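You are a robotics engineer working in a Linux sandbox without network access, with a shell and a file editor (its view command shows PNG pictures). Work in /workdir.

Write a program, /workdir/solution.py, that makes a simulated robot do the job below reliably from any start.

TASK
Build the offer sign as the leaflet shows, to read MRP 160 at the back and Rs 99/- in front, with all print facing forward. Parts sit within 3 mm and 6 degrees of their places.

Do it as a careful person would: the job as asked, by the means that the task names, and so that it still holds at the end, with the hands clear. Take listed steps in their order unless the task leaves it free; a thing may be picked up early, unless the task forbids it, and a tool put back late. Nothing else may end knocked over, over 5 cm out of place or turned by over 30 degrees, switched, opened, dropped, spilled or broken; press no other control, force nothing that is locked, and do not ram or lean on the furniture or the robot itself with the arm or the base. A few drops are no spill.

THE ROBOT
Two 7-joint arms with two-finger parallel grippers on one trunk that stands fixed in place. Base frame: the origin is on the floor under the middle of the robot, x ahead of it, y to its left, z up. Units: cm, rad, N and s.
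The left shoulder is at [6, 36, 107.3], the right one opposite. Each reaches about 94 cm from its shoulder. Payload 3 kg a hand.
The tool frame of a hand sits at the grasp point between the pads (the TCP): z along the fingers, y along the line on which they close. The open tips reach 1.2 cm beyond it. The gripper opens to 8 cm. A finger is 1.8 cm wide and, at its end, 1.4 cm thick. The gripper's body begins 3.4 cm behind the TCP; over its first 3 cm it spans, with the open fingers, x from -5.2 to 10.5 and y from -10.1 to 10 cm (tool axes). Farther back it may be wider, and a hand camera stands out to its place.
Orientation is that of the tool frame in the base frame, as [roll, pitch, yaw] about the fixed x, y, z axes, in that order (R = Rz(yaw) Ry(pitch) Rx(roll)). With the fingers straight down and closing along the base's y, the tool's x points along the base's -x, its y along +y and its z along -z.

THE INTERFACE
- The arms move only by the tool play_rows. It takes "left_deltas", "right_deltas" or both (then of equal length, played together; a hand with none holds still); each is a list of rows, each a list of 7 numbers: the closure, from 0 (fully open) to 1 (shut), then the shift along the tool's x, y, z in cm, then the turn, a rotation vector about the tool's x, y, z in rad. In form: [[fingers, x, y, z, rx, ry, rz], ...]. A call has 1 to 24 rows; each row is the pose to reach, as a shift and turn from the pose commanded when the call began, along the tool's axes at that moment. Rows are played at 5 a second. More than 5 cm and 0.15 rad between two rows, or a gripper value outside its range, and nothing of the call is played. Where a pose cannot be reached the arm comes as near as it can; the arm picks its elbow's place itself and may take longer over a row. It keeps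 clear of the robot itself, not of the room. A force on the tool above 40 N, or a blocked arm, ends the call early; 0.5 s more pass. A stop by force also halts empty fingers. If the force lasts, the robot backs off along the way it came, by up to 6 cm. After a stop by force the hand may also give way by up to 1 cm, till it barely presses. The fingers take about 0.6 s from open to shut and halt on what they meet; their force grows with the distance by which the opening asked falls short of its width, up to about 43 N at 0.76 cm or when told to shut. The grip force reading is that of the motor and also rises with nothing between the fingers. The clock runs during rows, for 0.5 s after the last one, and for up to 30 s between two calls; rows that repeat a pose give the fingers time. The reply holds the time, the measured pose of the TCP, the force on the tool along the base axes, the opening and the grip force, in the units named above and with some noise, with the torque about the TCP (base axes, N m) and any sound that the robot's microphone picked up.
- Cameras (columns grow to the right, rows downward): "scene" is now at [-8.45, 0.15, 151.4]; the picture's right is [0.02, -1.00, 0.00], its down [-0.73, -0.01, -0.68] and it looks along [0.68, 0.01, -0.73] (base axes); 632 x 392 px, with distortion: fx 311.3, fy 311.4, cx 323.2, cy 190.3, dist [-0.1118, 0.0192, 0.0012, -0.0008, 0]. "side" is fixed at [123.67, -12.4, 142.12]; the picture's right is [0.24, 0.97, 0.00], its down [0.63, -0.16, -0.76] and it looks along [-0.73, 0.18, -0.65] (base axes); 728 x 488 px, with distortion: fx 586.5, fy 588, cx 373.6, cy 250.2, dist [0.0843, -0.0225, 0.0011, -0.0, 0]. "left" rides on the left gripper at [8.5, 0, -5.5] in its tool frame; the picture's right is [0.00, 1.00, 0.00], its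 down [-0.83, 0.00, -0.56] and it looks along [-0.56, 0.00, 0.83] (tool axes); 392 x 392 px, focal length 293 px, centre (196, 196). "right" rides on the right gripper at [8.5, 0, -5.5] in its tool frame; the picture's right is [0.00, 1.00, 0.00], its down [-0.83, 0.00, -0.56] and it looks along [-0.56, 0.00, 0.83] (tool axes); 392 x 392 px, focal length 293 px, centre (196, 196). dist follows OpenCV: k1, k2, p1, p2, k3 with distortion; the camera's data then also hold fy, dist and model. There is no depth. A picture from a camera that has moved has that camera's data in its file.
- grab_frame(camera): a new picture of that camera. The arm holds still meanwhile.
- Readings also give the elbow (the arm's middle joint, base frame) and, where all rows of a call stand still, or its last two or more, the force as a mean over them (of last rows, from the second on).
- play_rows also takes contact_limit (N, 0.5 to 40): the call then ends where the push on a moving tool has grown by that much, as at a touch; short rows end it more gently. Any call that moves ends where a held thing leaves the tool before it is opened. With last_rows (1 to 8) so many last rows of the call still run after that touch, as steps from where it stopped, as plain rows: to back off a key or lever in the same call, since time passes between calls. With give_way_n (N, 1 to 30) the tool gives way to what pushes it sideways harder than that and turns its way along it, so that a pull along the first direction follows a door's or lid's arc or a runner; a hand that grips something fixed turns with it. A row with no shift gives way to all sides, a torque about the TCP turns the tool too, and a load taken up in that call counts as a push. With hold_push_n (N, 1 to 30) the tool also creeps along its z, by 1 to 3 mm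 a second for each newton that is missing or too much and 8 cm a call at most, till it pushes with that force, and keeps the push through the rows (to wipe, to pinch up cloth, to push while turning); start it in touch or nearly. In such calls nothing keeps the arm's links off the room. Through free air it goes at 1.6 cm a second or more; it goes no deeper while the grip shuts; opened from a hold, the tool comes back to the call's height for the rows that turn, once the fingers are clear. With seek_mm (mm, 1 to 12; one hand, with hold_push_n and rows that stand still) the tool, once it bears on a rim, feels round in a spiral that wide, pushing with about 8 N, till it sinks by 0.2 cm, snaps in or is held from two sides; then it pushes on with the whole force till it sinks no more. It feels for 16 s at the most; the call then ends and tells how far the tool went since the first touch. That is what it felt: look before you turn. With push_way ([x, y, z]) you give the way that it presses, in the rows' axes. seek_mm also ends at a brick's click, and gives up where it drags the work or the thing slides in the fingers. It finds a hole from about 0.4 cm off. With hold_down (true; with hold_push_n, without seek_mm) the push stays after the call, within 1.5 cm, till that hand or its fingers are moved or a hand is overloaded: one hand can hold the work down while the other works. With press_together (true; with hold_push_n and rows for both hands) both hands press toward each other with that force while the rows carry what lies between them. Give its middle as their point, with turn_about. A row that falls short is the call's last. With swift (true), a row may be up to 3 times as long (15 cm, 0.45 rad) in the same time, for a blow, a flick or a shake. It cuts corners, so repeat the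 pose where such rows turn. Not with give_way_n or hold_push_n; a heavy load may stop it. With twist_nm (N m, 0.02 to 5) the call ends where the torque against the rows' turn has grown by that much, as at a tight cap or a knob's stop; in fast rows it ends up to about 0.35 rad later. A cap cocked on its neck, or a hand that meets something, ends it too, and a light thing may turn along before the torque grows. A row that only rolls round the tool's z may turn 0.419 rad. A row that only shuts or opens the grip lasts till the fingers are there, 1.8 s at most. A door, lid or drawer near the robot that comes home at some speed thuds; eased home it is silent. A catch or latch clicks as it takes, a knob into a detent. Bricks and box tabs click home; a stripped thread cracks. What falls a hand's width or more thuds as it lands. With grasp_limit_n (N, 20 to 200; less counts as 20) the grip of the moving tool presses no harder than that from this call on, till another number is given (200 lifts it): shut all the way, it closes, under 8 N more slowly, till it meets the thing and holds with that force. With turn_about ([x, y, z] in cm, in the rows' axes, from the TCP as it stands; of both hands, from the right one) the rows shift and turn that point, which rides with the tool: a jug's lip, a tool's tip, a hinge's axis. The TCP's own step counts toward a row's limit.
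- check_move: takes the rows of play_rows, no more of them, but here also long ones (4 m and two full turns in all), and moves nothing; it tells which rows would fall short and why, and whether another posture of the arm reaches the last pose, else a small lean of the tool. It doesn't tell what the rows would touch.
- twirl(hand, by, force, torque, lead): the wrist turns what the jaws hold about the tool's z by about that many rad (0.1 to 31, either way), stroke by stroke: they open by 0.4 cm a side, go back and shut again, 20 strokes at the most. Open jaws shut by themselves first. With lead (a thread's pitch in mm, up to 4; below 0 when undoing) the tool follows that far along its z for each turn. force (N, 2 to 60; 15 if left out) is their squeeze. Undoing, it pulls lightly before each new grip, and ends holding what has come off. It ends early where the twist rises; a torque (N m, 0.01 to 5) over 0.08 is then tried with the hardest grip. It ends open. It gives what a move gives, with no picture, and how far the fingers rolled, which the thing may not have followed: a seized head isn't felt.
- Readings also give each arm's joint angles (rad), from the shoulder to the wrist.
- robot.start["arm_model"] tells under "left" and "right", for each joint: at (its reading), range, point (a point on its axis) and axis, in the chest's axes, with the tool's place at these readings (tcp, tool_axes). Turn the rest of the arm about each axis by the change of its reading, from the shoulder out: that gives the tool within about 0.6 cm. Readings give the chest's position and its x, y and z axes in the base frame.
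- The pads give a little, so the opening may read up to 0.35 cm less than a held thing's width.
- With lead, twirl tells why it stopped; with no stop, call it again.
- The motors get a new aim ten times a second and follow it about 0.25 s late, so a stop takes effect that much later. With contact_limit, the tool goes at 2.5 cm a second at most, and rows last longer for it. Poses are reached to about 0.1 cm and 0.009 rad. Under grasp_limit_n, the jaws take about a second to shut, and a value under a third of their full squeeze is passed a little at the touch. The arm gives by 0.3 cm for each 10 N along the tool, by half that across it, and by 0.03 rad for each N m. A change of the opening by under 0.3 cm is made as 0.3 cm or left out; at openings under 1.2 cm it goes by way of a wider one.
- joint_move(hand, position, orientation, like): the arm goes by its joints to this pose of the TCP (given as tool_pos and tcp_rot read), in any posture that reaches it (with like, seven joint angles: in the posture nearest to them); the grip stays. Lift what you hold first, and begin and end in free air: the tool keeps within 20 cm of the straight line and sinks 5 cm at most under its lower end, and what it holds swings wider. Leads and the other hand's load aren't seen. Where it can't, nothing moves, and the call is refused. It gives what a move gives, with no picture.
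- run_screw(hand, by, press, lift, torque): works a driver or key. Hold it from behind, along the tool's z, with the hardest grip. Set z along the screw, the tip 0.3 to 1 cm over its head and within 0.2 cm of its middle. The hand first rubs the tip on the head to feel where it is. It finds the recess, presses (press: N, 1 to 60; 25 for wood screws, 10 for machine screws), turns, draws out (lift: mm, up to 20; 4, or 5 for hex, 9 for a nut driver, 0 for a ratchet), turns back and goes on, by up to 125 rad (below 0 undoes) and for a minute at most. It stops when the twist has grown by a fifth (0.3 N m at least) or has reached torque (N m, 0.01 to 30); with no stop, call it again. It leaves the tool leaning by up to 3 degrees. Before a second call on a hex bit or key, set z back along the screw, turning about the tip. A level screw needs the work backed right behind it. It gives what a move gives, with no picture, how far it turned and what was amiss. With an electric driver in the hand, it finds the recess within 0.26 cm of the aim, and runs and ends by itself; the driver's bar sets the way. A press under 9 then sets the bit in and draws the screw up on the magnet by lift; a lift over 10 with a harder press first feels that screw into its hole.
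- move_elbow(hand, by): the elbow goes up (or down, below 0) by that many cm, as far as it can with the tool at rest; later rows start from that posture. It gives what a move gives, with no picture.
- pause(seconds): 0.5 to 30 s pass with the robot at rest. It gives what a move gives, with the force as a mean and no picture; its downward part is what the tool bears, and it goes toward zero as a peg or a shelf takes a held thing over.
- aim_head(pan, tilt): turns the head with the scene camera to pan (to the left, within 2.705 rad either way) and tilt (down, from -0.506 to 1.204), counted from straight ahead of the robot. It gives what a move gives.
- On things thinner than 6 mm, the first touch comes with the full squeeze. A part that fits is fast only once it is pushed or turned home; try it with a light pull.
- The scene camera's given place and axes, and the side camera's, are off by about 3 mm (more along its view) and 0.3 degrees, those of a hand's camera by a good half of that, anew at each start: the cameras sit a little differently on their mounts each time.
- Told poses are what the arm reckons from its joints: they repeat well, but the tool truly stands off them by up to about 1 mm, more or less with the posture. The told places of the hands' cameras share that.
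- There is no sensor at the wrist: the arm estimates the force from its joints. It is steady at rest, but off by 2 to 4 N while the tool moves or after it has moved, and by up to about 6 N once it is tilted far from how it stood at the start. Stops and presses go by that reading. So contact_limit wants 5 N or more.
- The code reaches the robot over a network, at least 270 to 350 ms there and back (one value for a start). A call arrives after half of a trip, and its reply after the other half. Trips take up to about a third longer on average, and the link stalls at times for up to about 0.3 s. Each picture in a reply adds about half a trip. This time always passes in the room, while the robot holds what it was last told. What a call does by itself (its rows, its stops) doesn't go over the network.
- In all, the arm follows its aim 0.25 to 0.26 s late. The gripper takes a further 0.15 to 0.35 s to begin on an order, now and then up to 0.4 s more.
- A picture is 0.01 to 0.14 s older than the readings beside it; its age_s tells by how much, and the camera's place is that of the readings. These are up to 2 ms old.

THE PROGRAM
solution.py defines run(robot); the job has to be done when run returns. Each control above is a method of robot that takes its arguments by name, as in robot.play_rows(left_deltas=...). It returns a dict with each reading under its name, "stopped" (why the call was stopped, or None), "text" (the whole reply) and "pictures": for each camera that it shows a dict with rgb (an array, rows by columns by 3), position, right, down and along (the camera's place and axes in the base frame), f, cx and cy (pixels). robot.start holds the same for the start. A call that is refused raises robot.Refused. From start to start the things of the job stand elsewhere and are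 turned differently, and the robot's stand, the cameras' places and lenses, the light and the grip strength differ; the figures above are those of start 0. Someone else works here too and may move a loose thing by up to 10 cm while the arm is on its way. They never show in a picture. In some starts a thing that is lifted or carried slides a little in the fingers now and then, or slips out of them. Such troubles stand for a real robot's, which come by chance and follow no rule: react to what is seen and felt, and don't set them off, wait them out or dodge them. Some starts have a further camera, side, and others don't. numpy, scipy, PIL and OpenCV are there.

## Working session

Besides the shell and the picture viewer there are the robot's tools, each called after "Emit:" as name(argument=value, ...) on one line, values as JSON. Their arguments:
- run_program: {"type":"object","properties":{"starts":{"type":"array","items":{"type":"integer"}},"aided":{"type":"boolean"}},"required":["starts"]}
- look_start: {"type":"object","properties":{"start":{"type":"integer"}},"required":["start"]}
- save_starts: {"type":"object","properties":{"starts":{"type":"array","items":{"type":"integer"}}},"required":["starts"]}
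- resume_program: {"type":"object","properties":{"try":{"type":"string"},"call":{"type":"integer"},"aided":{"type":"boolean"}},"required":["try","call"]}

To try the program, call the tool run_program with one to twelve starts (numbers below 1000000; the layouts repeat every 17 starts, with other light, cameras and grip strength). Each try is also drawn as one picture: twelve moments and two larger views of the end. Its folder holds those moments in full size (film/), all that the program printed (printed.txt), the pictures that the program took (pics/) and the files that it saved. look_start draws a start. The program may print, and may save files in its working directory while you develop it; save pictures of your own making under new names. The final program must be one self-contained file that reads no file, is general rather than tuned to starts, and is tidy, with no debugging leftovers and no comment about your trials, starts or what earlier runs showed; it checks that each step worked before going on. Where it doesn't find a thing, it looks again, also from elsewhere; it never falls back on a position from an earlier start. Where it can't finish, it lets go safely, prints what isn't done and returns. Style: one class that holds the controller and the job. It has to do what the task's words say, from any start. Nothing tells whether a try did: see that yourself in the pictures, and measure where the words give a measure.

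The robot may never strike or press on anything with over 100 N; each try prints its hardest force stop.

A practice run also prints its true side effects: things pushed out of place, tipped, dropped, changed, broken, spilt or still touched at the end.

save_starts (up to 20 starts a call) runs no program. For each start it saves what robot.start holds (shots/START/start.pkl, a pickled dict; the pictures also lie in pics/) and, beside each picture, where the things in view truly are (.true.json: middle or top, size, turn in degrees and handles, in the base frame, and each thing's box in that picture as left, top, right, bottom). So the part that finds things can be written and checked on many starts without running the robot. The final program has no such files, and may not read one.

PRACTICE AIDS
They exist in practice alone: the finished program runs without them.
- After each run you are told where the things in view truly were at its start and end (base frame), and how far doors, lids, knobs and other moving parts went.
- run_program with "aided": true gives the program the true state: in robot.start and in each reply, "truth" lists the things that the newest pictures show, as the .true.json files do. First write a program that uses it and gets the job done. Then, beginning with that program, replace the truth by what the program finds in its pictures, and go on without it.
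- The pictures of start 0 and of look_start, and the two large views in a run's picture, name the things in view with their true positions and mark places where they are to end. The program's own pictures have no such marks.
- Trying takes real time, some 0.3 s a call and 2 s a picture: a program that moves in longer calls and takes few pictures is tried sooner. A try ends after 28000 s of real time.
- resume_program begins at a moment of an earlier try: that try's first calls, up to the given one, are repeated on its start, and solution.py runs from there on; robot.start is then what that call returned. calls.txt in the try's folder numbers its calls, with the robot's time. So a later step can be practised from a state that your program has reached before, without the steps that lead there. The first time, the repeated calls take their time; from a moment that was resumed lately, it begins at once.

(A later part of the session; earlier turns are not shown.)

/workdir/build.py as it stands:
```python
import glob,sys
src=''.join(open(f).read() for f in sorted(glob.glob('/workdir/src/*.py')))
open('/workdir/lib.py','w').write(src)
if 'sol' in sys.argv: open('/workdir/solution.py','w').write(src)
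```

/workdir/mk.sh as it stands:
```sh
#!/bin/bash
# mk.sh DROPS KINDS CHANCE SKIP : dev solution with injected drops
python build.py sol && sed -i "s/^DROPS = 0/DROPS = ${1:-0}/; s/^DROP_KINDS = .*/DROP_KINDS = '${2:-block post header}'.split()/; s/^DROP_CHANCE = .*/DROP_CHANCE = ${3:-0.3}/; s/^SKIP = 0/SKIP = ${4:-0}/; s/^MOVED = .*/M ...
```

```bash
cd /workdir && sed -n 420,900p final_v2.py
```

```text
        change = length(colours[:, 4:] + colours[:, 3:-1] - colours[:, 1:-3] - colours[:, :-4]) / 2
        strength = change / (length(colours[:, 2:-2]).mean(1, keepdims=True) + 60)
        local = carry(inverse(picture.pose), points)
        scale = picture.lens[0, 0] / local[:, 2:]
        slope = scale * np.column_stack([normals, -(normals * local[:, :2]).sum(1) / local[:, 2]])
        turned = slope @ picture.pose[:3, :3].T @ pivot[:3, :3]
        terms.append((strength, np.hstack([turned, np.cross(carry(inverse(pivot), points), turned)]),
                      -np.hstack([slope, np.cross(local, slope)]), weights, scale[:, 0], np.full(len(points), index)))
    if not terms:
        return None
    names = ("strength", "by_thing", "by_camera", "weights", "scale", "picture")
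    return SimpleNamespace(offsets=offsets, **{name: np.concatenate(part) for name, part in zip(names, zip(*terms))})


def nearest_edges(terms, width):
    """Offset of the likeliest edge from each outline point, and the weight of that measurement."""
    strength = terms.strength
    inner = strength[:, 1:-1]
    peaks = (inner >= strength[:, :-2]) & (inner > strength[:, 2:]) & (inner > 0.035)
    merit = peaks * np.sqrt(inner) * np.exp(-0.5 * (terms.offsets[1:-1] / width) ** 2)
    rows, best = np.arange(len(inner)), merit.argmax(1) + 1
    before, at, after = strength[rows, best - 1], strength[rows, best], strength[rows, best + 1]
    offsets = terms.offsets[best] + 0.25 * np.clip((after - before) / np.maximum(2 * at - before - after, 1e-6), -1, 1)
    spread = 0.5 + 0.015 * terms.scale
    weights = (merit.max(1) > 0) * terms.weights * np.minimum(at / 0.15, 1) / (1 + (offsets / width) ** 2) ** 2
    return offsets, weights / spread ** 2


def twisted(pose, pivot, twist):
    return pivot @ frame(twist[:3], twist[3:]) @ inverse(pivot) @ pose


def align(item, pictures, others, spread, pivot=None):
    """Fit a thing's pose to the edges in the pictures, within the spread of a twist about the pivot.

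    Returns the share of its outline that then lies on edges; 0 if too little of it shows."""
    start, spread = item.pose, np.array(spread, float)
    pivot = frame(start[:3, 3]) if pivot is None else pivot
    terms = edge_terms(item, pictures, others, pivot, 1)
    if terms is None:
        return 0.0
    reach = int(np.clip(2.5 * np.percentile(length(terms.by_thing * spread), 90), 3, 24))
    terms = edge_terms(item, pictures, others, pivot, reach)
    merit = np.sqrt(np.minimum(terms.strength, 0.4)) * terms.weights[:, None]
    some = np.arange(0, len(merit), len(merit) // 400 + 1)
    random, twist = np.random.default_rng(0), np.zeros(6)
    for scatter in (1.2, 0.5, 0.25, 0.1):
        tries = np.vstack([twist, twist + scatter * spread * random.normal(size=(1500, 6))])
        columns = np.clip(np.rint(2 * (tries @ terms.by_thing[some].T + reach)), 0, 4 * reach).astype(int)
        twist = tries[np.argmax(merit[some, columns].mean(1) - 0.003 * ((tries / spread) ** 2).sum(1))]
    for width in (2.0, 1.5, 1.0, 1.0, 1.0):
        item.pose = twisted(start, pivot, twist)
        terms = edge_terms(item, pictures, others, pivot, 4)
        if terms is None:
            return 0.0
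        offsets, weights = nearest_edges(terms, width)
        weighted = terms.by_thing.T * weights / 4
        twist = twist + np.linalg.solve(weighted @ terms.by_thing + np.diag(spread ** -2),
                                        weighted @ offsets - twist / spread ** 2)
    item.pose = twisted(start, pivot, twist)
    on_edge = (weights > 0) & (np.abs(offsets) < 0.8 + 0.03 * terms.scale)
    return float((on_edge * terms.weights).sum() / max(terms.weights.sum(), 12))


def leeway(part):
    """How far a fit may shift and turn a part: one that rests flat can only slide."""
    reach = (np.abs(part.pose[:2, :3]) * part.shape.half).max()
    if np.abs(part.pose[2, :3]).max() < 0.9995:
        return 0.15, 0.15, 0.15, *[0.1 / part.shape.half.max()] * 3
    return 0.15, 0.15, 0.02, 0.002, 0.002, 0.1 / reach if reach > 1 else 0.001


def coloured(part, pictures, others):
    """Whether a part shows its colour where it can be seen. A post mirrors its surroundings, but for its bright tip."""
    if part.kind != "post":
        local = grid((-0.5, 0.5), (-0.5, 0.5), np.linspace(-0.85, 0.85, 8)) * part.shape.half
    elif abs(part.pose[2, 2]) > 0.9:
        local = 0.15 * spokes(8) + 4.75 * np.sign(part.pose[2, 2]) * UP
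    else:
        return True
    points, shown = carry(part.pose, local), []
    for picture in pictures:
        pixels = project(picture, points)
        clear = in_frame(picture, pixels) & ~hidden(picture.pose[:3, 3], points, others + picture.fingers, 0.15)
        shown += list(sample(picture.masks["white" if part.kind == "post" else part.colour], pixels[None])[0][clear])
    return len(shown) > 0 and np.mean(shown) > 0.4


def is_there(item, quality, pictures, others):
    """Whether a fit of this quality to pictures from all sides finds the thing; a fair one needs its colour too."""
    return quality > 0.88 or quality > 0.67 and (not item.colour or coloured(item, pictures, others))


def calibrate(things, pictures, rise=None):
    """Fit the hand cameras' mounts, the table's height and the things that stand on it together.

    Moves the pictures and the things, and returns the correction of each mount and the rise of the table,
    which may be given."""
    count = 13 + 3 * len(things)
    prior = np.array([0.2] * 3 + [0.003] * 3)
    prior = np.concatenate([prior, prior, [3.0 if rise is None else 0.02], np.tile([3.0, 3.0, 1.0], len(things))]) ** -2
    mounts, total, wanted = {hand: np.eye(4) for hand in HANDS}, np.zeros(count), np.eye(count)[12] * (rise or 0.0)
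    sides = np.array([HANDS.index(picture.camera) for picture in pictures])
    for width in (3.0, 3.0, 2.0, 2.0, 1.5, 1.0, 1.0, 1.0):
        normal, pull = np.diag(prior), prior * (wanted - total)
        for index, item in enumerate(things):
            others = boxes_of(other for other in things if other is not item)
            terms = edge_terms(item, pictures, others, frame(item.pose[:3, 3]), 7)
            if terms is None:
                continue
            offsets, weights = nearest_edges(terms, width)
            slopes = np.zeros((len(offsets), count))
            for side in (0, 1):
                slopes[:, 6 * side:6 * side + 6] = terms.by_camera * (sides[terms.picture] == side)[:, None]
            slopes[:, [13 + 3 * index, 14 + 3 * index, 12, 15 + 3 * index]] = terms.by_thing[:, [0, 1, 2, 5]]
            normal += slopes.T * weights / 30 @ slopes
            pull += slopes.T * weights / 30 @ offsets
        step = np.linalg.solve(normal, pull)
        total += step
        for hand, twist in zip(HANDS, step[:12].reshape(2, 6)):
            change = frame(twist[:3], twist[3:])
            mounts[hand] = mounts[hand] @ change
            for picture in pictures:
                picture.pose = picture.pose @ change if picture.camera == hand else picture.pose
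        for item, (x, y, yaw) in zip(things, step[13:].reshape(-1, 3)):
            item.pose = twisted(item.pose, frame(item.pose[:3, 3]), np.array([x, y, step[12], 0, 0, yaw]))
    return mounts, float(total[12])


def cells_of(points):
    return (np.asarray(points)[..., :2] - MAP_CORNER) / MAP_CELL


def map_places():
    return np.stack(np.meshgrid(*(np.arange(size) for size in MAP_SIZE)), -1) * MAP_CELL + MAP_CORNER


def map_value(plane, points):
    return ndimage.map_coordinates(plane, np.atleast_2d(cells_of(points)).T[::-1], order=0)


def table_maps(pictures, table):
    """How far each cell lies inside the table's outline, and from anything that is not bare wood."""
    share, seen = votes(pictures, "wood", table)
    bare = cv2.morphologyEx(((share > 0.3) & (seen > 0.9)).astype(np.uint8), cv2.MORPH_OPEN, np.ones((7, 7)))
    sure = cv2.morphologyEx(((share > 0.7) & (seen > 1.5)).astype(np.uint8), cv2.MORPH_OPEN, np.ones((7, 7)))
    top = np.zeros_like(bare)
    if sure.any():
        cv2.fillConvexPoly(top, cv2.convexHull(cv2.findNonZero(sure)), 1)
    return [ndimage.distance_transform_edt(np.pad(plane, 1))[1:-1, 1:-1] * MAP_CELL for plane in (top, bare & top)]


def beside_wood(bare):
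    """The cells on which a part may stand on the table itself, and not on some tray."""
    return ndimage.distance_transform_edt(bare == 0) * MAP_CELL < 3.0


def gap_between(first, second):
    """Least gap between two lists of boxes."""
    pairs = [(*a, *b) for a in first for b in second]
    return box_gaps(*(np.array(column) for column in zip(*pairs))).min() if pairs else np.inf


def find_base(pictures, table, others, before):
    """The base, where it was before or wherever its two steps show; or None."""
    fits = [(align(before, pictures, others, (0.2, 0.2, 0.05, 0.001, 0.001, 0.02)), before)] if before else [(0, None)]
    if fits[0][0] < 0.6:
        upper = [[(x1, y1 + 2.375, x2, y2 + 2.375) for x1, y1, x2, y2 in rectangles]
                 for rectangles in top_stencil(10, 3.525, 0.4, 1.2)]
        layers = [(solid(pictures, "slate", table + 5.8), *upper),
                  (solid(pictures, "slate", table + 2.0), *top_stencil(10, 5.9, 0.4, 1.2))]
        places = search(layers, round_turn(5), 0.3, 8.0, 2)
        for (_, x, y, yaw), turn in itertools.product(places, (0, np.pi)):
            base = thing("base", upright(x, y, table + 2.9, yaw + turn))
            fits.append((align(base, pictures, others, (0.5, 0.5, 0.8, 0.002, 0.002, 0.04)), base))
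    quality, base = max(fits, key=lambda fit: fit[0])
    return base if quality > 0.3 else None


def find_leaflet(pictures, table, inside, bare, others, before):
    """The leaflet, by the white foot of its board and by the board's outline; near where it was before, if known."""
    covered = np.where(bare > 0, -1, inside > 0).astype(np.float32)
    around = [(-20.5, -2.5, 20.5, -0.3)] * 2 + [(-23.5, 0, -21.3, 6), (21.3, 0, 23.5, 6)]
    layers = [(covered, [(-20.7, 0.3, 20.7, 2.5), (-20.7, 2.5, 20.7, 16)], around),
              (votes(pictures, "white", table + 1.0)[0], [(-20.7, 0.3, 20.7, 1.2)], [])]
    allowed = length(map_places() - carry(before.pose, (0, -9.65, 0))[:2]) < 12 if before else True
    fits = [(1.8, before)]
    for score, x, y, yaw in search(layers, round_turn(2), 0.6, 10.0, 4, allowed):
        leaflet = thing("leaflet", upright(x, y, table + 13.25, yaw) @ frame((0, 9.65, 0)))
        fits.append((score + 1.5 * align(leaflet, pictures, others, (0.5, 0.4, 0.1, 0.002, 0.002, 0.02)), leaflet))
    return max(fits, key=lambda fit: fit[0])[1]


def find_parts(pictures, kind, colour, rests, floors, allowed, known):
    """Parts of one kind and colour that rest in one of these attitudes on one of these heights, best first."""
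    places = []
    for rest, floor in itertools.product(rests, floors):
        half = np.abs(rest[:3, :3]) @ SHAPES[kind].half
        layer = (solid(pictures, colour, floor + max(2 * half[2] - 0.4 * (half[2] < 0.7), 0)), *top_stencil(*half[:2]))
        yaws = np.arange(0, np.pi, min(0.13, 0.3 / half[:2].max())) if half[0] != half[1] else [0.0]
        places += [(score, upright(x, y, floor + half[2], yaw) @ rest, half[:2].max())
                   for score, x, y, yaw in search([layer], yaws, 0.35, 1.5 * half[:2].min(), 10, allowed)]
    found = []
    for score, pose, reach in sorted(places, key=lambda place: -place[0]):
        part = thing(kind, pose, colour)
        if gap_between(boxes_of([part]), boxes_of(known + found)) < -0.4:
            continue
        slide = 0.4 if reach > 4 else 0.2
        quality = align(part, pictures, boxes_of(known + found), (slide, slide, 0.05, 0.002, 0.002, 0.2 / reach))
        least = 0.3 if reach < 1 else 1.1 - score if kind == "post" else max(0.6, 1.3 - score - 0.15 * (reach > 4))
        if quality > least:
            found.append(part)
    return found


def fall_map(inside, bare, things):
    """How high above each cell a fallen part may lie: on what was bare wood, or on and among the things."""
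    ceiling = 3.5 * (bare > 1.0)
    for item in things:
        near = point_gaps(np.insert(map_places(), 2, item.pose[2, 3], -1), boxes_of([item])).min(-1) < 2.5
        ceiling = np.maximum(ceiling, near * (12.0 if item.kind == "base" else 5.0))
    return ceiling * (inside > 0.5)


def colour_lumps(pictures, colour, table, ceiling, known):
    """The places that show this colour from all sides and lie in no known box, as points, the largest first."""
    heights = table + np.arange(0.6, 12, 0.6)
    volume = np.array([solid(pictures, colour, height) * (height < table + ceiling) for height in heights]) > 0.5
    cells = np.argwhere(volume)
    points = np.column_stack([MAP_CORNER + MAP_CELL * cells[:, :0:-1], heights[cells[:, 0]]])
    volume[tuple(cells[point_gaps(points, known).min(1) < 0.4].T)] = False
    numbers = ndimage.label(volume, np.ones((3, 3, 3)))[0][tuple(cells.T)]
    lumps = [points[numbers == number] for number in np.unique(numbers[numbers > 0])]
    return sorted((lump for lump in lumps if len(lump) > 60), key=len, reverse=True)[:3]


def fit_silhouette(pictures, kind, colour, lump, table, solids):
    """Poses of any attitude at a lump that cover the colour in all pictures, with their scores, best first."""
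    half, random, centre = SHAPES[kind].half, np.random.default_rng(0), lump.mean(0)
    eyes, rays, shown = [], [], []
    for picture in pictures:
        points = centre + random.uniform(-1, 1, (700, 2)) @ picture.pose[:3, :2].T * (1.3 * half.max() + 1.5)
        pixels, eye = project(picture, points), picture.pose[:3, 3]
        keep = in_frame(picture, pixels) & (sample(picture.free, pixels[None])[0] > 0.5) & ~hidden(eye, points, solids)
        eyes += [eye] * keep.sum()
        rays += list(points[keep] - eye)
        shown += list(sample(picture.masks[colour], pixels[None])[0][keep] > 0.5)
    eyes, rays = np.array(eyes, np.float32).reshape(-1, 3), np.array(rays, np.float32).reshape(-1, 3)
    main = np.linalg.eigh(np.cov(lump.T))[1][:, np.argsort(np.argsort(half))]
    along = Rotation.from_matrix(main * np.linalg.det(main))
    turns, places = Rotation.concatenate([along] * 20 + [Rotation.random(20, random)]), np.tile(centre, (40, 1))
    for scatter in (1.0, 1.0, 0.7, 0.7, 0.5, 0.5, 0.3, 0.3, 0.2, 0.1, 0.05):
        noise = scatter * random.normal(size=(6, 40, 6)) * (np.arange(6) > 0)[:, None, None]
        levers = np.hypot(np.roll(half, 1), np.roll(half, 2))
        turns = Rotation.concatenate([turns * Rotation.from_rotvec(1.5 * step[:, 3:] / levers) for step in noise])
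        places, axes = (places + 0.6 * noise[..., :3]).reshape(-1, 3), turns.as_matrix().astype(np.float32)
        places[:, 2] = np.maximum(places[:, 2], table + np.abs(axes[:, 2]) @ half - 0.2)
        slopes = 1 / (rays @ axes + 1e-9)
        middle, spread = (places[:, None].astype(np.float32) - eyes) @ axes * slopes, np.abs(slopes) * half
        hits = (middle - spread).max(2) < (middle + spread).min(2)
        gains = hits @ np.where(shown, 1.0, -1.0)
        best = np.argsort(-gains)[:40]
        turns, places, scores = turns[best], places[best], gains[best] / np.maximum(hits[best].sum(1), 20)
    return [(score, frame(place, turn)) for score, place, turn in zip(scores, places, turns.as_rotvec())]


def settled(part, floors):
    """A part's pose laid flat on the floor on which it all but lies, else as it is."""
    pose = part.pose
    if part.kind == "post":
        pose = frame(pose[:3, 3], np.arctan2(pose[1, 2], pose[0, 2]) * UP) @ frame(turn=(0, np.arccos(pose[2, 2]), 0))
    rest = rest_of(pose)
    height = np.abs(rest[2, :3]) @ part.shape.half
    for floor in floors:
        flat = upright(*pose[:2, 3], floor + height, yaw_of(pose @ inverse(rest))) @ rest
        if is_near(flat, pose, 0.4, 0.25 / part.shape.half.max() + 0.04):
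            return flat
    return pose


def find_flat(pictures, kind, colour, floors, ceiling, known):
    """Parts of one kind and colour, besides the known things, that rest on one of their faces."""
    rests, others = LYING[:1] if kind == "post" else STANDING + LYING[:3:2], boxes_of(known)
    found = find_parts(pictures, kind, colour, rests, floors[:1], ceiling > 0, known)
    if kind == "post":
        found += [altered(part, colour=colour) for tip in ("grey", "white")
                  for part in find_parts(pictures, kind, tip, STANDING, floors, ceiling > 0, known)]
    fits = [(align(part, pictures, others, leeway(part)), part) for part in found if coloured(part, pictures, others)]
    found = []
    for quality, part in sorted(fits, key=lambda fit: -fit[0]):
        if quality > 0.6 and gap_between(boxes_of([part]), boxes_of(found)) > -0.4:
            found.append(part)
    return found


def find_tumbled(pictures, kind, colour, floors, ceiling, known):
    """Parts of one kind and colour, besides the known things, in any attitude, best first."""
    alike = boxes_of(item for item in known if item.colour == colour or item.kind == "leaflet"
                     or item.kind == "post" and colour == "white" or item.kind != "holder" and colour == "grey")
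    pictures, others, found = [without(picture, alike, 0.3) for picture in pictures], boxes_of(known), []
    for picture in pictures if colour in ("white", "grey") else ():
        picture.free *= cv2.warpPerspective((ceiling > 0).astype(np.float32), map_warp(picture, floors[0]),
                                            picture.free.shape[::-1])
    for lump in colour_lumps(pictures, colour, floors[0], ceiling, others):
        fits = []
        for score, pose in fit_silhouette(pictures, kind, colour, lump, floors[0], others)[::8]:
            part = thing(kind, pose, colour)
            align(part, pictures, others, (0.2, 0.2, 0.2, *[0.25 / part.shape.half.max()] * 3))
            part.pose = settled(part, floors)
            fits.append((align(part, pictures, others, leeway(part)), score, part))
        quality, score, part = max(fits, key=lambda fit: fit[0])
        if quality > 0.6 and score > 0.4 and all(gap_between(boxes_of([part]), boxes_of([item])) > -0.4
                                                 - 1.5 * (item.kind in ("base", "post")) for item in known):
            found.append((quality + score, part))
    return [part for _, part in sorted(found, key=lambda fit: -fit[0])]


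def find_in(pictures, kind, colour, slots, known):
    """Parts of one kind and colour that stand in these places, if only part of the way in or leaning."""
    found, others = [], boxes_of(known)
    for slot in slots:
        home, fits = slot.owner.pose @ slot.pose, []
        if gap_between(boxes_of([thing(kind, home)]), boxes_of(item for item in known if item.kind == kind)) < -0.4:
            continue
        foot = home @ frame((0, 0, slot.depth / 2 - SHAPES[kind].half[2]))
        for rise, lean in itertools.product((0.0, 0.4 * slot.depth, 0.8 * slot.depth), (0.01, 0.07)):
            part = thing(kind, shifted(home, rise * UP), colour)
            spread = (0.06, 0.06, 0.2, lean, lean / (4 if kind == "header" else 1), 0.001 if kind == "post" else 0.015)
            fits.append((align(part, pictures, others, spread, foot) - 0.03 * rise - 0.5 * lean, part))
        quality, part = max(fits, key=lambda fit: fit[0])
        if quality > 0.6 and coloured(part, pictures, others):
            found.append(altered(part, pose=home) if is_near(part.pose, home, 0.25, 0.03) else part)
    return found


def find_holder(pictures, posts, table, others):
    """The holder under these posts, or None; with a single post it may lie to any side."""
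    fits = []
    for post in posts:
        foot = post.pose[:2, 3]
        mates = [mate.pose[:2, 3] - foot for mate in posts if abs(length(mate.pose[:2, 3] - foot) - 4.8) < 0.6]
        for way in mates or spokes(16)[:, :2]:
            holder = thing("holder", upright(*(foot + 2.4 * unit(way)), table + 1.5, np.arctan2(-way[0], way[1])))
            spread = (0.1, 0.1, 0.05, 0.002, 0.002, 0.12)
            fits.append((align(holder, pictures, others, spread, post.pose), holder))
    quality, holder = max(fits, key=lambda fit: fit[0], default=(0, None))
    return holder if quality > 0.6 else None


def print_template(label, x, z):
    """Ink of a print on a grid over the face."""
    ink = np.zeros(x.shape, np.float32)
    for x1, z1, x2, z2, width in PRINTS[label]:
        size = np.hypot(x2 - x1, z2 - z1)
        along = ((x - x1) * (x2 - x1) + (z - z1) * (z2 - z1)) / size
        across = ((x - x1) * (z2 - z1) - (z - z1) * (x2 - x1)) / size
        ink[(np.abs(across) < width / 2) & (np.abs(along - size / 2) < (size + width) / 2)] = 1
    return ink


def print_evidence(part, picture, others):
    """How well each (half turn, label) explains the face that this picture shows, and how well it shows."""
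    labels, half = LABELS[part.kind, part.colour], part.shape.half
    x, z = np.meshgrid(np.arange(0.25 - half[0], half[0] - 0.22, 0.05), np.arange(0.3 - half[2], half[2] - 0.27, 0.05))
    face = np.stack([x, np.full(x.shape, -half[1]), z], -1)
    fits, clarity = np.zeros((len(HALF_TURNS), len(labels))), np.zeros(len(HALF_TURNS))
    for index, turn in enumerate(HALF_TURNS):
        pose = part.pose @ turn
        if unit(carry(inverse(pose), picture.pose[:3, 3]) + (0, half[1], 0))[1] > -0.2:
            continue
        points = carry(pose, face)
        pixels = project(picture, points)
        shown = in_frame(picture, pixels) & ~hidden(picture.pose[:3, 3], points, others + picture.fingers, 0.1)
        if shown.mean() < (0.7 if part.kind == "block" else 0.4):
            continue
        across, down = (np.median((np.diff(pixels, axis=axis) / 0.05).reshape(-1, 2), 0) for axis in (1, 0))
        area = abs(across[0] * down[1] - across[1] * down[0])
        sharp_x, sharp_z = area / length(down), area / length(across)
        level = sample(picture.rgb[..., 1], pixels)[shown]
        plane = np.linalg.qr(np.column_stack([np.ones(len(level)), x[shown], z[shown]]))[0]
        ink = (level - plane @ (plane.T @ level)) / (level.mean() + 15) * (1 if part.colour in ("red", "green") else -1)
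        for column, label in enumerate(labels):
            blurred = cv2.GaussianBlur(print_template(label, x, z), (0, 0), 15 / sharp_x, sigmaY=15 / sharp_z)
            models = np.array([np.roll(blurred, shift, (0, 1))[shown]
                               for shift in itertools.product((-3, -1, 1, 3), (-2, -1, 0, 1, 2))])
            models = unit(models - models @ plane @ plane.T)
            fits[index, column] = (models @ ink).max() / np.sqrt(ink @ ink + 0.05 ** 2 * len(ink))
        clarity[index] = min(sharp_x, sharp_z) * shown.mean()
    return fits, clarity


# The hand and the arm

CAMERA_PLACE, CAMERA_DIP = np.array([8.5, 0.0, -5.5]), np.radians(55.8)
CAMERA_MOUNT = frame(CAMERA_PLACE, (0, CAMERA_DIP - np.pi / 2, 0)) @ frame(turn=np.pi / 2 * UP)
CAMERA_AXIS = CAMERA_MOUNT[:3, 2]
# The gripper's body, its camera and the wrist, in the tool frame.
HAND_BOXES = [span((-2.7, -10.1, -11.5), (2.7, 10.1, -3.4)), span((-5.2, -1.7, -8.3), (-2.7, 1.7, -4.3)),
              span((7.3, -2.1, -8.5), (10.7, 2.1, -4.8)), span((2.7, -2.1, -10.0), (8.0, 2.1, -6.3)),
              span((-5.5, -9.0, -17.0), (5.5, 9.0, -11.5)), span((-5.0, -5.0, -28.0), (5.0, 5.0, -17.0))]
LINK_RADIUS = 6.5
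# The attitudes in which a part can rest, and the pitches with which the fingers may take it.
STANDING = [np.eye(4)]
LYING = [frame(turn=np.pi / 2 * np.array(axis)) for axis in ((0, 1, 0), (0, -1, 0), (1, 0, 0), (-1, 0, 0))]
RESTS = STANDING + LYING + [HALF_TURNS[1]]
PITCHES = {pitch: frame(turn=(0, np.radians(pitch), 0)) for pitch in range(-40, 61, 10)}
# How open pads may stand off a part: by a roll and a yaw in degrees, by a share of their travel, and by so many cm
# along the tool's x and z, which leaves them only a corner or an edge to pinch.
SQUARE = [(0, 0, 0, 0, 0)]
SKEWED = [*itertools.product((-20, -10, 0, 10, 20), (-20, 0, 20), [0], [0], [0]),
          *itertools.product([0], (-60, -45, -30, -15, 15, 30, 45, 60), [0], [0], [0]),
          *itertools.product([0], (-45, -30, -15, 0, 15, 30, 45), (-1, -0.5, 0.5, 1), [0], [0])]
PINCHED = [*itertools.product([0], [0], [0], (-0.8, -0.4, 0, 0.4, 0.8), (-0.2, -0.45, -0.65))]
PAD = grid(np.linspace(-0.75, 0.75, 6), [0], np.linspace(-0.35, 1.05, 6))


def finger_boxes(opening):
    """Both fingers in the tool frame: the pad, the slanted neck and the root."""
    boxes = []
    for side in (-1, 1):
        inner = opening / 2
        neck = frame((0, side * (inner + 1.62), -1.4), (side * 0.55, 0, 0))
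        boxes += [span((-0.9, side * inner, -0.5), (0.9, side * (inner + 1.4), 1.2)),
                  (neck, np.array([1.0, 0.35, 1.05])),
                  span((-1.05, side * (inner + 1.3), -3.4), (1.05, side * (inner + 2.55), -2.1))]
    return boxes


def pointing(position, yaw, pitch=0.0):
    """Tool pose with the fingers down, the camera towards yaw, and pitched about the line of closing."""
    return upright(*position, yaw) @ frame(turn=(np.pi, 0, 0)) @ frame(turn=(0, pitch, 0))


def viewing(eye, azimuth, dip):
    """Tool pose that puts the hand's camera at the eye, looking along the azimuth and down by the dip."""
    pose = pointing((0, 0, 0), azimuth + np.pi, dip - CAMERA_DIP)
    return shifted(pose, eye - pose[:3, :3] @ CAMERA_PLACE)


def forward(model, joints):
    """Tool poses, and each joint's point and axis, for rows of joint angles."""
    turn, shift = np.tile(np.eye(3), (len(joints), 1, 1)), np.tile(model.chest, (len(joints), 1))
    points, axes = [], []
    for point, axis, angles in zip(model.points, model.axes, (joints - model.at).T[:, :, None, None]):
        points.append(turn @ point + shift)
        axes.append(turn @ axis)
        cross = np.cross(np.eye(3), axis)
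        turn = turn @ (np.eye(3) + np.sin(angles) * cross + (1 - np.cos(angles)) * (cross @ cross))
        shift = points[-1] - turn @ point
    poses = np.tile(np.eye(4), (len(joints), 1, 1))
    poses[:, :3, :3], poses[:, :3, 3] = turn @ model.tool[:3, :3], turn @ model.tool[:3, 3] + shift
    return poses, np.stack(points, 1), np.stack(axes, 1)


def postures(model, poses, margin=0.18):
    """Joint angles with the elbow up for these tool poses, and their strain: infinite where out of reach."""
    way = poses[:, :3, 3] - model.chest - model.points[0]
    joints = np.tile([0.0, 0.3, 0.0, 2.0, 0.0, 0.9, 0.0], (len(poses), 1))
    joints[:, 0] = model.axes[0, 2] * np.arctan2(way[:, 1], way[:, 0])
    now, _, axes = forward(model, joints)
    joints[:, 6] = np.arctan2((np.cross(now[:, :3, 0], poses[:, :3, 0]) * axes[:, 6]).sum(1),
                              (now[:, :3, 0] * poses[:, :3, 0]).sum(1))
    free = [0, 1, 3, 4, 5, 6]
    for _ in range(16):
        now, points, axes = forward(model, joints)
        error = np.hstack([(poses - now)[:, :3, 3] / 30, turn_of(poses[:, :3, :3] @ now[:, :3, :3].transpose(0, 2, 1))])
        slopes = np.concatenate([np.cross(axes, now[:, None, :3, 3] - points) / 30, axes], 2)[:, free]
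        step = np.linalg.solve(slopes @ slopes.transpose(0, 2, 1) + 1e-3 * np.eye(6), slopes @ error[..., None])[..., 0]
        joints[:, free] += step / np.maximum(1, np.abs(step).max(1, keepdims=True) / 0.4)
        joints[:, 3] = np.maximum(joints[:, 3], 0.52 + margin / 3)
    low, high = model.limits.T
    middle = (low[6] + high[6]) / 2
    joints[:, 6] = (joints[:, 6] - middle + np.pi) % (2 * np.pi) + middle - np.pi
    spare = np.minimum(np.minimum(joints - low, high - joints).min(1), joints[:, 5])
    strain = 4 * np.maximum(0.5 - spare, 0) + 2 * np.maximum(0.9 - joints[:, 3], 0)
    return joints, np.where((length(error) < 0.003) & (spare > margin), strain, np.inf)


def link_points(model, joints):
    """Middles of the spheres that cover the arm from the elbow to the wrist."""
    points = forward(model, joints)[1]
```

```bash
cd /workdir && ./mk.sh 0 && grep -n "^DROPS" solution.py && sed -n 900,1400p final_v2.py
```

```text
2201:DROPS = 0
    points = forward(model, joints)[1]
    return points[:, 3, None] + np.linspace(0, 1, 7)[:, None] * (points[:, 4] - points[:, 3])[:, None]


def point_gaps(points, boxes):
    """Distance from each point to each box, along a new last axis."""
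    poses, halves = (np.array(column) for column in zip(*boxes))
    local = np.einsum("...kj,kji->...ki", points[..., None, :] - poses[:, :3, 3], poses[:, :3, :3])
    return length(np.maximum(np.abs(local) - halves, 0))


def swept_gaps(poses, moving, fixed, enough=2.5):
    """For each pose, the least gap between the boxes that it carries and the fixed boxes."""
    carried = poses[:, None] @ np.array([pose for pose, _ in moving])
    halves, (places, sizes) = np.array([half for _, half in moving]), (np.array(column) for column in zip(*fixed))
    row, box, other = np.nonzero(point_gaps(carried[..., :3, 3], fixed) < length(halves)[:, None] + enough)
    gaps = np.full(len(poses), float(enough))
    if len(row):
        np.minimum.at(gaps, row, box_gaps(carried[row, box], halves[box], places[other], sizes[other]))
    return gaps


def lean_and_yaw(pose):
    """An attitude as the lean of the fingers from straight down, and the yaw before that lean."""
    axis = np.cross(-UP, pose[:3, 2])
    lean = unit(axis) * np.arctan2(length(axis), -pose[2, 2])
    return lean, yaw_of(frame(turn=-lean) @ pose)


def sweep(first, last, yaw_change, step):
    """Poses on the straight line after the first pose, with this change of yaw on the way."""
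    (lean, yaw), end_lean = lean_and_yaw(first), lean_and_yaw(last)[0]
    way = last[:3, 3] - first[:3, 3]
    count = int(np.ceil(max(length(way) / step, (abs(yaw_change) + length(end_lean - lean)) / 0.13, 1e-3)))
    return [frame(first[:3, 3] + share * way, lean + share * (end_lean - lean))
            @ pointing((0, 0, 0), yaw + share * yaw_change) for share in np.arange(1, count + 1) / count]


def straight(first, last, step):
    distance, angle = apart(first, last)
    count = int(np.ceil(max(distance / step, angle / 0.13, 1e-3)))
    return [blend(first, last, share) for share in np.arange(1, count + 1) / count]


def kept_low(poses, first, last, moving, fixed, margin):
    """A level way made to begin at the first height and to climb only when it has to, to the last height at least."""
    height, drops = poses[0][2, 3], np.arange(0.5, 16, 0.5)
    gaps = swept_gaps(np.array([shifted(pose, -drop * UP) for pose in poses for drop in drops]), moving, fixed, margin)
    free = ndimage.minimum_filter1d(0.5 * np.cumprod(gaps.reshape(len(poses), -1) >= margin, 1).sum(1), 3)
    heights, ramp = np.maximum.accumulate(np.maximum(height - free, first)), 2.5 * np.arange(len(poses))
    heights[-1] = max(heights[-1], last)
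    heights = np.maximum.accumulate((heights - ramp)[::-1])[::-1] + ramp
    return [shifted(pose, (low - height) * UP) for pose, low in zip(poses, heights)]


def grasps_of(part, skews):
    """Ways to hold a part where it rests: the tool's pose in the part's frame and the room between the pads,
    both before they close (approach, room) and once they have squared the part (grasp, width)."""
    half, axes = part.shape.half, part.pose[:3, :3].T
    if part.kind == "post":
        level = spokes(24) if abs(axes[2, 2]) > 0.8 else unit(np.cross(UP, axes[2])) * np.array([[1], [-1]])
        lines = [(unit(line - (line @ axes[2]) * axes[2]), 1.2, axes[2]) for line in level]
    else:
        lines = [(side * axes[index], 2 * half[index], axes[index - 1]) for index in range(3) for side in (1, -1)
                 if abs(axes[index, 2]) < 0.6 and half[index] < 3.5]
    grasps, ways = [], [(line, width, side * way) for line, width, axis in lines
                        for way in (axis, np.cross(line, axis)) for side in (1, -1) if side * way[2] < -0.3]
    for line, width, down in ways:
        level = np.eye(4)
        level[:3, :3] = axes @ np.column_stack([np.cross(line, down), line, down])
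        long, _, tall = np.maximum((np.abs(level[:3, :3]) * half[:, None]).max(0), half.min())
        shifts = (((2.6, 0.0), (0.0, 0.6), (long - 1.5, 3.0), (1.5 - long, 3.0)) if long > 8 else
                  ((0.0, 0.0), (long - 1.0, 0.6), (1.0 - long, 0.6)) if long > 2 else ((0.0, 0.0),))
        depths = (1.5, 0.9, 0.3) if tall > 3 else (0.9, 0.45, 0.0) if tall > 0.8 else (-0.2, -0.45)
        for skew, (shift, price), depth in itertools.product(skews, shifts, depths):
            roll, yaw = np.radians(skew[:2])
            room = width / np.cos(yaw) + 2.0 * abs(np.tan(yaw)) + 2.4 * abs(roll)
            if room > 6.8 or abs(yaw) > 0.6 and long < 3 * width or skew[2] and tall > 1.5:
                continue
            aside, square = skew[2] * (7.0 - room) / 2, level @ frame((shift, 0, depth - tall))
            skewed = square @ frame(turn=yaw * UP) @ frame((0, aside, 0), (roll, 0, 0))
            cost = depths[0] - depth + price + 0.4 * width + 10 * abs(roll) + 5 * abs(yaw) + 0.5 * abs(aside)
            room = round(room + 2 * abs(aside), 2)
            for pitch, pose in PITCHES.items():
                pose = pose @ frame((skew[3], 0, skew[4])) if any(skew[3:]) else pose
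                share = (np.abs(carry(square @ pose, PAD)) < half).all(1).mean() if any(skew[3:]) else 1.0
                if share > 0.24:
                    grasps.append(SimpleNamespace(approach=skewed @ pose, room=room, grasp=square @ pose, width=width,
                                                  cost=cost + (pitch / 20) ** 2 + abs(pitch) / 30 + 2 / share - 2))
    return grasps


def slides_of(part):
    """Ways to slide a lying part with the shut finger tips: their poses, the direction, and whether they bear on it."""
    axes, half, centre = part.pose[:3, :3], part.shape.half, part.pose[:3, 3]
    long = axes[:, np.argmax(half * (np.abs(axes[2]) < 0.5))]
    yaw, top, pitches = np.arctan2(long[1], long[0]), np.abs(axes[2]) @ half, np.radians(range(-40, 41, 10))
    if part.kind != "post":
        poses = [pointing(centre + top * UP + aside, yaw + turn, pitch) @ frame((0.9 * np.sign(pitch), 0, -1.2))
                 for turn in round_turn(15) for pitch in pitches for aside in (0, *0.7 * spokes(4, 2 * yaw / np.pi))]
        return [(np.array(poses), way, True) for way in spokes(16, 8 * yaw / np.pi)
                if (np.abs(way @ axes) / half).max() * top < 1.8]
    ways, turns = spokes(4, 2 * yaw / np.pi), (-np.pi / 2, np.pi / 2)
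    poses = [pointing(centre, yaw + turn, pitch) @ frame((aside, along, -1.8)) for turn in turns
             for pitch in pitches[1:-1] for aside in (0, -0.5, 0.5) for along in (0, -2.5, 2.5, -4, 4)]
    slides = [(np.array(poses), way, True) for way in ways[::2]]
    for way, turn in zip(ways[3::-2], turns):
        poses = [pointing(centre - 0.8 * way - 0.15 * UP + along * long, yaw + side * turn, -side * pitch)
                 @ frame((-0.9 * side, 0, -1.2))
                 for side in (1, -1) for pitch in pitches[4:] for along in (0, -1.2, 1.2)]
        slides.append((np.array(poses), way, False))
    return slides


def way_back(part, tool):
    """The steepest direction in which open fingers can leave a part."""
    line = tool[:3, 1] if part.kind == "post" else part.pose[:3, np.argmax(np.abs(tool[:3, 1] @ part.pose[:3, :3]))]
    return unit(UP - line[2] * line)


def between_pads(part, pose):
    """A part's pose in the tool frame once the pads have squared it, and its width between them."""
    line = pose[1, :3]
    if part.kind == "post":
        normal, width = unit(line * (1, 1, 0)), 1.2
    else:
        index = np.argmax(np.abs(line))
        normal, width = np.eye(3)[index] * np.sign(line[index]), 2 * part.shape.half[index]
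    axis = np.cross(pose[:3, :3] @ normal, (0, 1, 0))
    square = frame(turn=unit(axis) * np.arcsin(length(axis))) @ pose
    square[1, 3] = 0
    return square, width


def rest_of(pose):
    """The attitude of resting on the face that is lowest in this pose."""
    index = np.argmax(np.abs(pose[2, :3]))
    return min(RESTS, key=lambda rest: -rest[2, index] * pose[2, index])


# The job

# The sign's back and front row from left to right, and where each hand waits.
LINES = ((("MRP", "red"), ("1", "white"), ("6", "white"), ("0", "white")),
         (("Rs", "green"), ("9", "yellow"), ("9", "yellow"), ("/-", "yellow")))
PARKS = {"left": pointing((61, 35, 124), np.pi / 2), "right": pointing((34, -40, 112), np.pi)}
# Places of a hand's camera that together cover the work area from all sides: x, y, z and azimuth in degrees.
VIEWS = {"right": ((28, -6, 110, 0), (52, -10, 110, 0), (74, -22, 110, 90), (84, -8, 110, 180), (56, -14, 110, 180),
                   (38, -24, 110, 90)),
         "left": ((40, 20, 112, -90), (58, 14, 112, 180), (88, 14, 112, 180), (76, 24, 112, -90), (62, 12, 112, 0))}
# How far left the arms may go, since a wall stands there.
LEFT_LIMIT = span((-50, 49, 0), (150, 80, 200))
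# How the places to look from are shifted from one look round to the next.
OFFSETS = ((0, 0, 0), (-2, 2, -3), (2, -2, -3), (-2, -2, 2), (2, 2, -5))
# The hand's height over its work, the opening of fingers that push, and a height above all loose things.
HOVER, SHUT, CLEAR = 6.0, 0.3, 11.0


def leaflet_steps():
    """The places on the base in the leaflet's order, each with the depth to which its part goes in."""
    steps = [("block", colour, label, (x, y, top + 1.1), 1.2)
             for (y, top), line in zip(ROWS, LINES) for x, (label, colour) in zip(COLUMNS, line)]
    steps += [("post", "grey", "post", (x, HOLE_Y, 4.65), 3.0) for x in HOLES_X]
    steps += [("header", "green", "BLEACH", (0, HOLE_Y, 10.7), 1.8)]
    return [slot_of(*step) for step in steps]


def slot_of(kind, colour, label, place, depth, owner=None):
    """A place for a part on its owner, the base or the holder."""
    return SimpleNamespace(kind=kind, colour=colour, label=label, pose=frame(place), depth=depth, owner=owner,
                           part=None)


def holes_of(holder):
    return [slot_of("post", "grey", "post", (0, y, 3.85), 2.4, holder) for y in (-2.4, 2.4)] if holder else []


def home_of(slot):
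    return slot.owner.pose @ slot.pose


def name_of(item):
    return f"{item.colour} block {item.label or ''}".strip() if item.kind == "block" else item.kind


def by_cost(moves):
    return sorted(moves, key=lambda move: move.cost)


def cheapest(moves):
    return min(filter(None, moves), key=lambda move: move.cost, default=None)


def over_goal(move):
    """Where a part is brought before it is lowered."""
    return shifted(move.goal, ((move.slot.depth if move.slot else 0.0) + 2.2) * UP)


def lean_cost(poses):
    return (np.arccos(np.clip(-poses[..., 2, 2], -1, 1)) / 0.35) ** 2


class SignBuilder:
    """Finds the parts with the hands' cameras and builds the sign. Any setback raises RuntimeError."""

    def __init__(self, robot):
        self.robot, self.state = robot, robot.start
        self.models = {hand: self.arm_model(hand) for hand in HANDS}
        self.mounts = {hand: np.eye(4) for hand in HANDS}
        self.mismatches = {hand: [] for hand in HANDS}
        self.closure = {hand: 0.0 for hand in HANDS}
        self.aims = {hand: self.tool(hand) for hand in HANDS}
        self.hand, self.held, self.moves = None, None, 0
        self.table = self.base = self.leaflet = self.holder = self.overview = None
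        self.inside = self.bare = self.ceiling = None
        self.parts, self.slots, self.failed, self.stands, self.shifted = [], leaflet_steps(), [], {}, set()
        self.stock = Counter((slot.kind, slot.colour, slot.label) for slot in self.slots)

    # Readings and the model of the arms

    def arm_model(self, hand):
        data = self.state["arm_model"][hand]
        axes = Rotation.from_matrix(np.array(data["tool_axes"]).T).as_rotvec()
        return SimpleNamespace(chest=np.array(self.state["chest position"]), points=np.array(data["point"]),
                               axes=unit(np.array(data["axis"])), at=np.array(data["at"]),
                               limits=np.array(data["range"]), tool=frame(data["tcp"], axes))

    def tool(self, hand):
        turn = Rotation.from_euler("xyz", self.state[hand + "_tcp_rot"]).as_rotvec()
        return frame(self.state[hand + "_tool_pos"], turn)

    def opening(self, hand):
        return self.state[hand + "_opening"]

    def things(self):
        return [item for item in (self.base, self.leaflet, self.holder) if item] + self.parts

    def boxes_but(self, *left_out):
        return boxes_of(item for item in self.things() if not any(item is other for other in left_out))

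    def room(self, hand):
        """What is in a hand's way besides the things: the table, the wall and the parked arm."""
        other = HANDS[1 - HANDS.index(hand)]
        model = self.models[other]
        if not hasattr(model, "parked"):
            links = link_points(model, postures(model, PARKS[other][None])[0])[0]
            model.parked = ([(PARKS[other] @ pose, half + 1.5) for pose, half in HAND_BOXES + finger_boxes(8.0)]
                            + [(frame(link), np.full(3, LINK_RADIUS + 1.5)) for link in links])
        return [LEFT_LIMIT, *model.parked] + ([self.table_box()] if self.table else [])

    def table_box(self):
        return span((10, -80, self.table - 20), (150, 80, self.table))

    def reach_cost(self, hand, poses, fixed, margin):
        """Strain of the arm at each pose; infinite where it cannot get there with its links clear."""
        joints, strain = postures(self.models[hand], poses, margin)
        links = link_points(self.models[hand], joints)
        clear = point_gaps(links, fixed).min((1, 2)) > LINK_RADIUS + 3 * margin
        swing = links[:, 0, 1] + 18 * np.abs(np.sin(joints[:, 1]))
        return joints, np.where(clear, strain + 0.3 * np.maximum(swing - 43, 0), np.inf)

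    def pose_cost(self, hand, poses, opening, boxes, least, rise=HOVER):
        """Cost of standing at each pose after coming straight down; infinite where the hand has no room."""
        fixed = boxes + self.room(hand)
        gaps = np.minimum(swept_gaps(poses, finger_boxes(opening), fixed), swept_gaps(poses, HAND_BOXES, fixed) - 0.1)
        costs, roomy = np.full(len(poses), np.inf), gaps > least
        if roomy.any():
            above = poses[roomy]
            above[:, 2, 3] += rise
            strain = self.reach_cost(hand, np.concatenate([poses[roomy], above]), fixed, 0.18)[1]
            costs[roomy] = strain.reshape(2, -1).max(0) + 2 * np.maximum(0.8 - gaps[roomy], 0)
        return costs

    # Moving

    def play(self, hand, poses, **options):
        """Go through the poses; returns whether the arm was stopped on the way."""
        while poses:
            origin, rows = inverse(self.aims[hand]), []
            for pose in poses[:24]:
                turn = turn_of(origin @ pose)
                if rows and length(turn) > 2.0:
                    break
                rows.append([self.closure[hand], *(origin @ pose)[:3, 3].tolist(), *turn.tolist()])
            aim, poses = poses[len(rows) - 1], poses[len(rows):]
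            self.state = self.robot.play_rows(**{hand + "_deltas": rows}, **options)
            here, stopped = self.tool(hand), self.state["stopped"]
            self.aims[hand] = blend(aim, here, 0.25) if not stopped and is_near(aim, here, 0.25, 0.02) else here
            if self.held and ("left the tool" in str(stopped) or self.opening(hand) < self.held.width - 0.9):
                self.held = None
                self.shifted |= set(self.stands)
                raise RuntimeError("the part slipped out of the fingers")
            if stopped:
                return True
        return False

    def follow(self, hand, poses, **options):
        """Go through the poses in free air."""
        if self.play(hand, poses, **options):
            raise RuntimeError(f"the {hand} arm was stopped: {self.state['stopped']}")
        if not is_near(self.tool(hand), poses[-1], 1.0, 0.06):
            raise RuntimeError(f"the {hand} arm fell short of its aim")

    def line(self, hand, goal, step=3.0, **options):
        self.follow(hand, straight(self.aims[hand], goal, step), **options)

    def rise(self, hand, height, step=1.0):
        if height > 0:
            self.line(hand, shifted(self.aims[hand], height * UP), step)

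    def touch(self, hand, goal, step, force):
        """Go towards the goal till the hand meets something; returns how far above the goal it ended."""
        self.play(hand, straight(self.aims[hand], goal, step), contact_limit=force)
        return self.tool(hand)[2, 3] - goal[2, 3]

    def set_opening(self, hand, opening):
        self.closure[hand] = float(np.clip(1 - opening / 8, 0, 1))
        self.play(hand, [self.aims[hand]] * 3)

    def narrow(self, hand, opening):
        """Close the fingers slowly, so that they shove a part along and do not flick it."""
        steps = np.arange(self.opening(hand) - 0.35, opening, -0.35).tolist()
        rows = [[1 - step / 8, 0, 0, 0, 0, 0, 0] for step in steps]
        if rows:
            self.state = self.robot.play_rows(**{hand + "_deltas": rows})

    def routes(self, start, goal, step, floor):
        """Ways across from over the start to over the goal, the low and short ones above the floor first."""
        change = (lean_and_yaw(goal)[1] - lean_and_yaw(start)[1] + np.pi) % (2 * np.pi) - np.pi
        heights = min(start[2, 3], goal[2, 3]) + np.array([0, 2, 4, 6, 9, 12, 16, 21, 27])
        for detour, height in itertools.product((False, True), sorted(heights, key=lambda height: height < floor)):
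            first, last = (shifted(pose, max(height - pose[2, 3], 0) * UP) for pose in (start, goal))
            for turn in (change, change - np.sign(change) * 2 * np.pi):
                across = sweep(first, last, turn, step)
                if detour:
                    middle = pointing((55, 0, across[len(across) // 2][2, 3]), lean_and_yaw(first)[1] + turn / 2)
                    across = sweep(first, middle, turn / 2, step) + sweep(middle, last, turn / 2, step)
                yield [first, *across]

    def route(self, hand, start, goal, opening, held=None):
        """The first way to the goal that the arm can take with room to spare, or None. A part is carried low."""
        moving, fixed = HAND_BOXES + finger_boxes(opening), self.boxes_but(held and held.part) + self.room(hand)
        if held:
            sagged = shifted(held.pose, -0.8 * start[2, :3])
            moving = moving + boxes_of(altered(held.part, pose=pose) for pose in (held.pose, sagged))
        step, floor, margin = (3.0, 0.0, 1.1) if held else (4.5, (self.table or 0.0) + CLEAR, 1.5)
        for across in self.routes(start, goal, step, floor):
            poses = self.passage(hand, start, across, goal, step, moving, fixed, margin)
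            if poses and held:
                low = kept_low(across, start[2, 3], goal[2, 3], moving, fixed, margin + 0.1)
                return self.passage(hand, start, low, goal, step, moving, fixed, margin) or poses
            if poses:
                return poses
        return None

    def passage(self, hand, start, across, goal, step, moving, fixed, margin):
        """The poses straight up, across and straight down to the goal, if the arm can pass through them; or None."""
        up, down = straight(start, across[0], step), straight(across[-1], goal, step)
        level = across + [blend(one, two, share) for one, two in zip(across, across[1:]) for share in (1 / 3, 2 / 3)]
        ends = np.minimum(swept_gaps(np.array([start, goal]), moving, fixed) - 0.15, 0.3)
        if any(swept_gaps(np.array(poses), moving, fixed).min() < least
               for poses, least in ((level, margin), (up, ends[0]), (down, ends[1]))):
            return None
        poses = up + across[1:] + down
        joints, strain = self.reach_cost(hand, np.array([start, *poses]), fixed, 0.0)
        if (np.isinf(strain[len(up) + 2:]).any() or np.abs(np.diff(joints, axis=0)).max() > 0.7
                or joints[:, 5].min() < min(0.22, *joints[[0, -1], 5] - 0.1)):
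            return None
        return [pose for pose, before in zip(poses, [start] + poses) if not is_near(pose, before, 1e-6, 1e-6)] or [goal]

    def way_to(self, hand, goal, opening):
        """The route of a hand from where it stands, or will stand once it is its turn."""
        start = self.aims[hand] if hand == self.hand else PARKS[hand]
        return self.route(hand, start, goal, max(opening, self.opening(hand)), self.held)

    def travel(self, hand, goal, opening=None):
        """Bring a hand to a pose, clear of everything and with the other arm parked; it comes down with care."""
        if self.hand not in (None, hand):
            self.travel(self.hand, PARKS[self.hand])
        self.hand = hand
        self.unwind(hand)
        poses = self.way_to(hand, goal, opening or 0.0)
        if poses is None:
            raise RuntimeError(f"no clear way for the {hand} arm")
        if opening:
            self.closure[hand] = float(1 - opening / 8)
        descent = [pose for pose, before in zip(poses[1:], poses) if length((pose - before)[:2, 3]) < 1e-6
                   and pose[2, 3] < min(before[2, 3], (self.table or 0.0) + CLEAR)]
        poses = poses[:len(poses) - len(descent)]
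        for stretch in np.array_split(np.array(poses), len(poses) // 11 + 1):
            self.raise_elbow(hand)
            self.follow(hand, list(stretch))
        if descent:
            self.follow(hand, descent, contact_limit=10)

    def raise_elbow(self, hand):
        """The elbow drifts sideways as the hand turns; bring it back up, where the plans assume it."""
        joints = self.state[hand + "_joint angles"]
        if abs(joints[2] * np.sin(joints[1])) > 0.2:
            self.state = self.robot.move_elbow(hand=hand, by=10)

    def unwind(self, hand):
        """Bring an empty arm that has wound itself into another posture back to the one that the plans assume."""
        joints, model, here = np.array(self.state[hand + "_joint angles"]), self.models[hand], self.tool(hand)
        if self.held or np.abs(joints - postures(model, here[None])[0]).max() < 1.2:
            return
        self.rise(hand, (self.table or 80) + 32 - here[2, 3], 4.5)
        goal = shifted(PARKS[hand], self.tool(hand)[:3, 3] - PARKS[hand][:3, 3])
        self.state = self.robot.joint_move(hand=hand, position=goal[:3, 3].tolist(),
                                           orientation=Rotation.from_matrix(goal[:3, :3]).as_euler("xyz").tolist(),
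                                           like=postures(model, goal[None])[0][0].tolist())
        self.aims[hand] = self.tool(hand)

    def park_both(self):
        for hand in HANDS:
            self.rise(hand, 112 - self.tool(hand)[2, 3], 4.5)
            here = self.aims[hand]
            turn = (lean_and_yaw(PARKS[hand])[1] - lean_and_yaw(here)[1] + np.pi) % (2 * np.pi) - np.pi
            self.follow(hand, sweep(here, PARKS[hand], turn, 4.5))

    # Looking

    def look(self, camera):
        """A new picture. That of a hand also holds the tool's pose, in the same frame as the arm's readings."""
        reply = self.robot.grab_frame(camera=camera)
        picture = picture_of(reply["pictures"][camera], camera)
        if camera not in HANDS:
            return picture
        self.mismatches[camera].append(carry(self.tool(camera), CAMERA_PLACE) - picture.pose[:3, 3])
        pose = shifted(picture.pose, np.mean(self.mismatches[camera], 0))
        tool = pose @ inverse(CAMERA_MOUNT)
        fingers = [(tool @ box, half) for box, half in finger_boxes(self.opening(camera))]
        return altered(without(picture, fingers, 0.1), pose=pose @ self.mounts[camera], tool=tool, fingers=fingers)

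    def look_around(self, offset):
        """Pictures of the work area from all sides, from places shifted by the offset."""
        pictures = []
        for hand in sorted(VIEWS, key=lambda side: side != (self.hand or "right")):
            for *eye, azimuth in VIEWS[hand]:
                goal = viewing(np.add(eye, offset), np.radians(azimuth), np.radians(65))
                if self.view_from(hand, goal):
                    pictures.append(self.look(hand))
        return pictures

    def view_from(self, hand, goal, opening=8.0):
        """Go to a place to look from, if there is a way to it."""
        if self.way_to(hand, goal, opening) is None:
            return False
        self.travel(hand, goal, opening)
        return True

    def survey(self, offset):
        """Look at the work area from all sides: check what is known, and search for what is missing."""
        if self.overview is None:
            self.park_both()
            self.state = self.robot.aim_head(pan=0.12, tilt=0.85)
            self.overview = self.look("scene")
        pictures = self.look_around(offset)
        if self.ceiling is None:
            self.find_all(pictures)
        else:
            self.locate_base(pictures)
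            self.map_table(pictures)
            self.check_parts(pictures)
            self.find_missing(pictures)
        for part in self.parts:
            for picture in pictures:
                self.read(part, picture)
        self.read_closely()
        self.take_stock()

    def find_all(self, pictures):
        """Find the table and all that stands on it, and fit the cameras' mounts to that."""
        self.table, self.parts = table_height(pictures), []
        self.base = self.leaflet = self.holder = None
        self.locate_base(pictures)
        self.refine_cameras([self.base], pictures)
        self.map_table(pictures)
        allowed = beside_wood(self.bare)
        for kind, colour in sorted(LABELS, key=lambda sort: sort[0] != "header"):
            self.parts += find_parts(pictures, kind, colour, STANDING, [self.table], allowed, self.things())
        self.locate_holder(pictures)
        self.parts += find_in(pictures, "post", "grey", holes_of(self.holder), self.things())
        fixed = [item for item in self.things() if item is not self.leaflet]
        self.refine_cameras(fixed, pictures, self.feel_table())
        self.ceiling = fall_map(self.inside, self.bare, fixed)

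    def map_table(self, pictures):
        pictures, others = pictures + [self.overview], self.boxes_but(self.leaflet)
        self.inside, self.bare = table_maps(pictures, self.table)
        self.leaflet = find_leaflet(pictures, self.table, self.inside, self.bare, others, self.leaflet)
        if not self.leaflet:
            raise RuntimeError("the leaflet is not to be seen")

    def feel_table(self):
        """How far the table lies above where it seems, by a light touch: sight alone leaves a few mm open."""
        hand, boxes = self.hand, self.boxes_but()
        goals = [pointing((*goal[:2, 3], self.table + 0.4), yaw_of(goal))
                 for goal in self.free_goals(thing("block", self.base.pose), np.eye(4), boxes)]
        if not goals:
            return None
```

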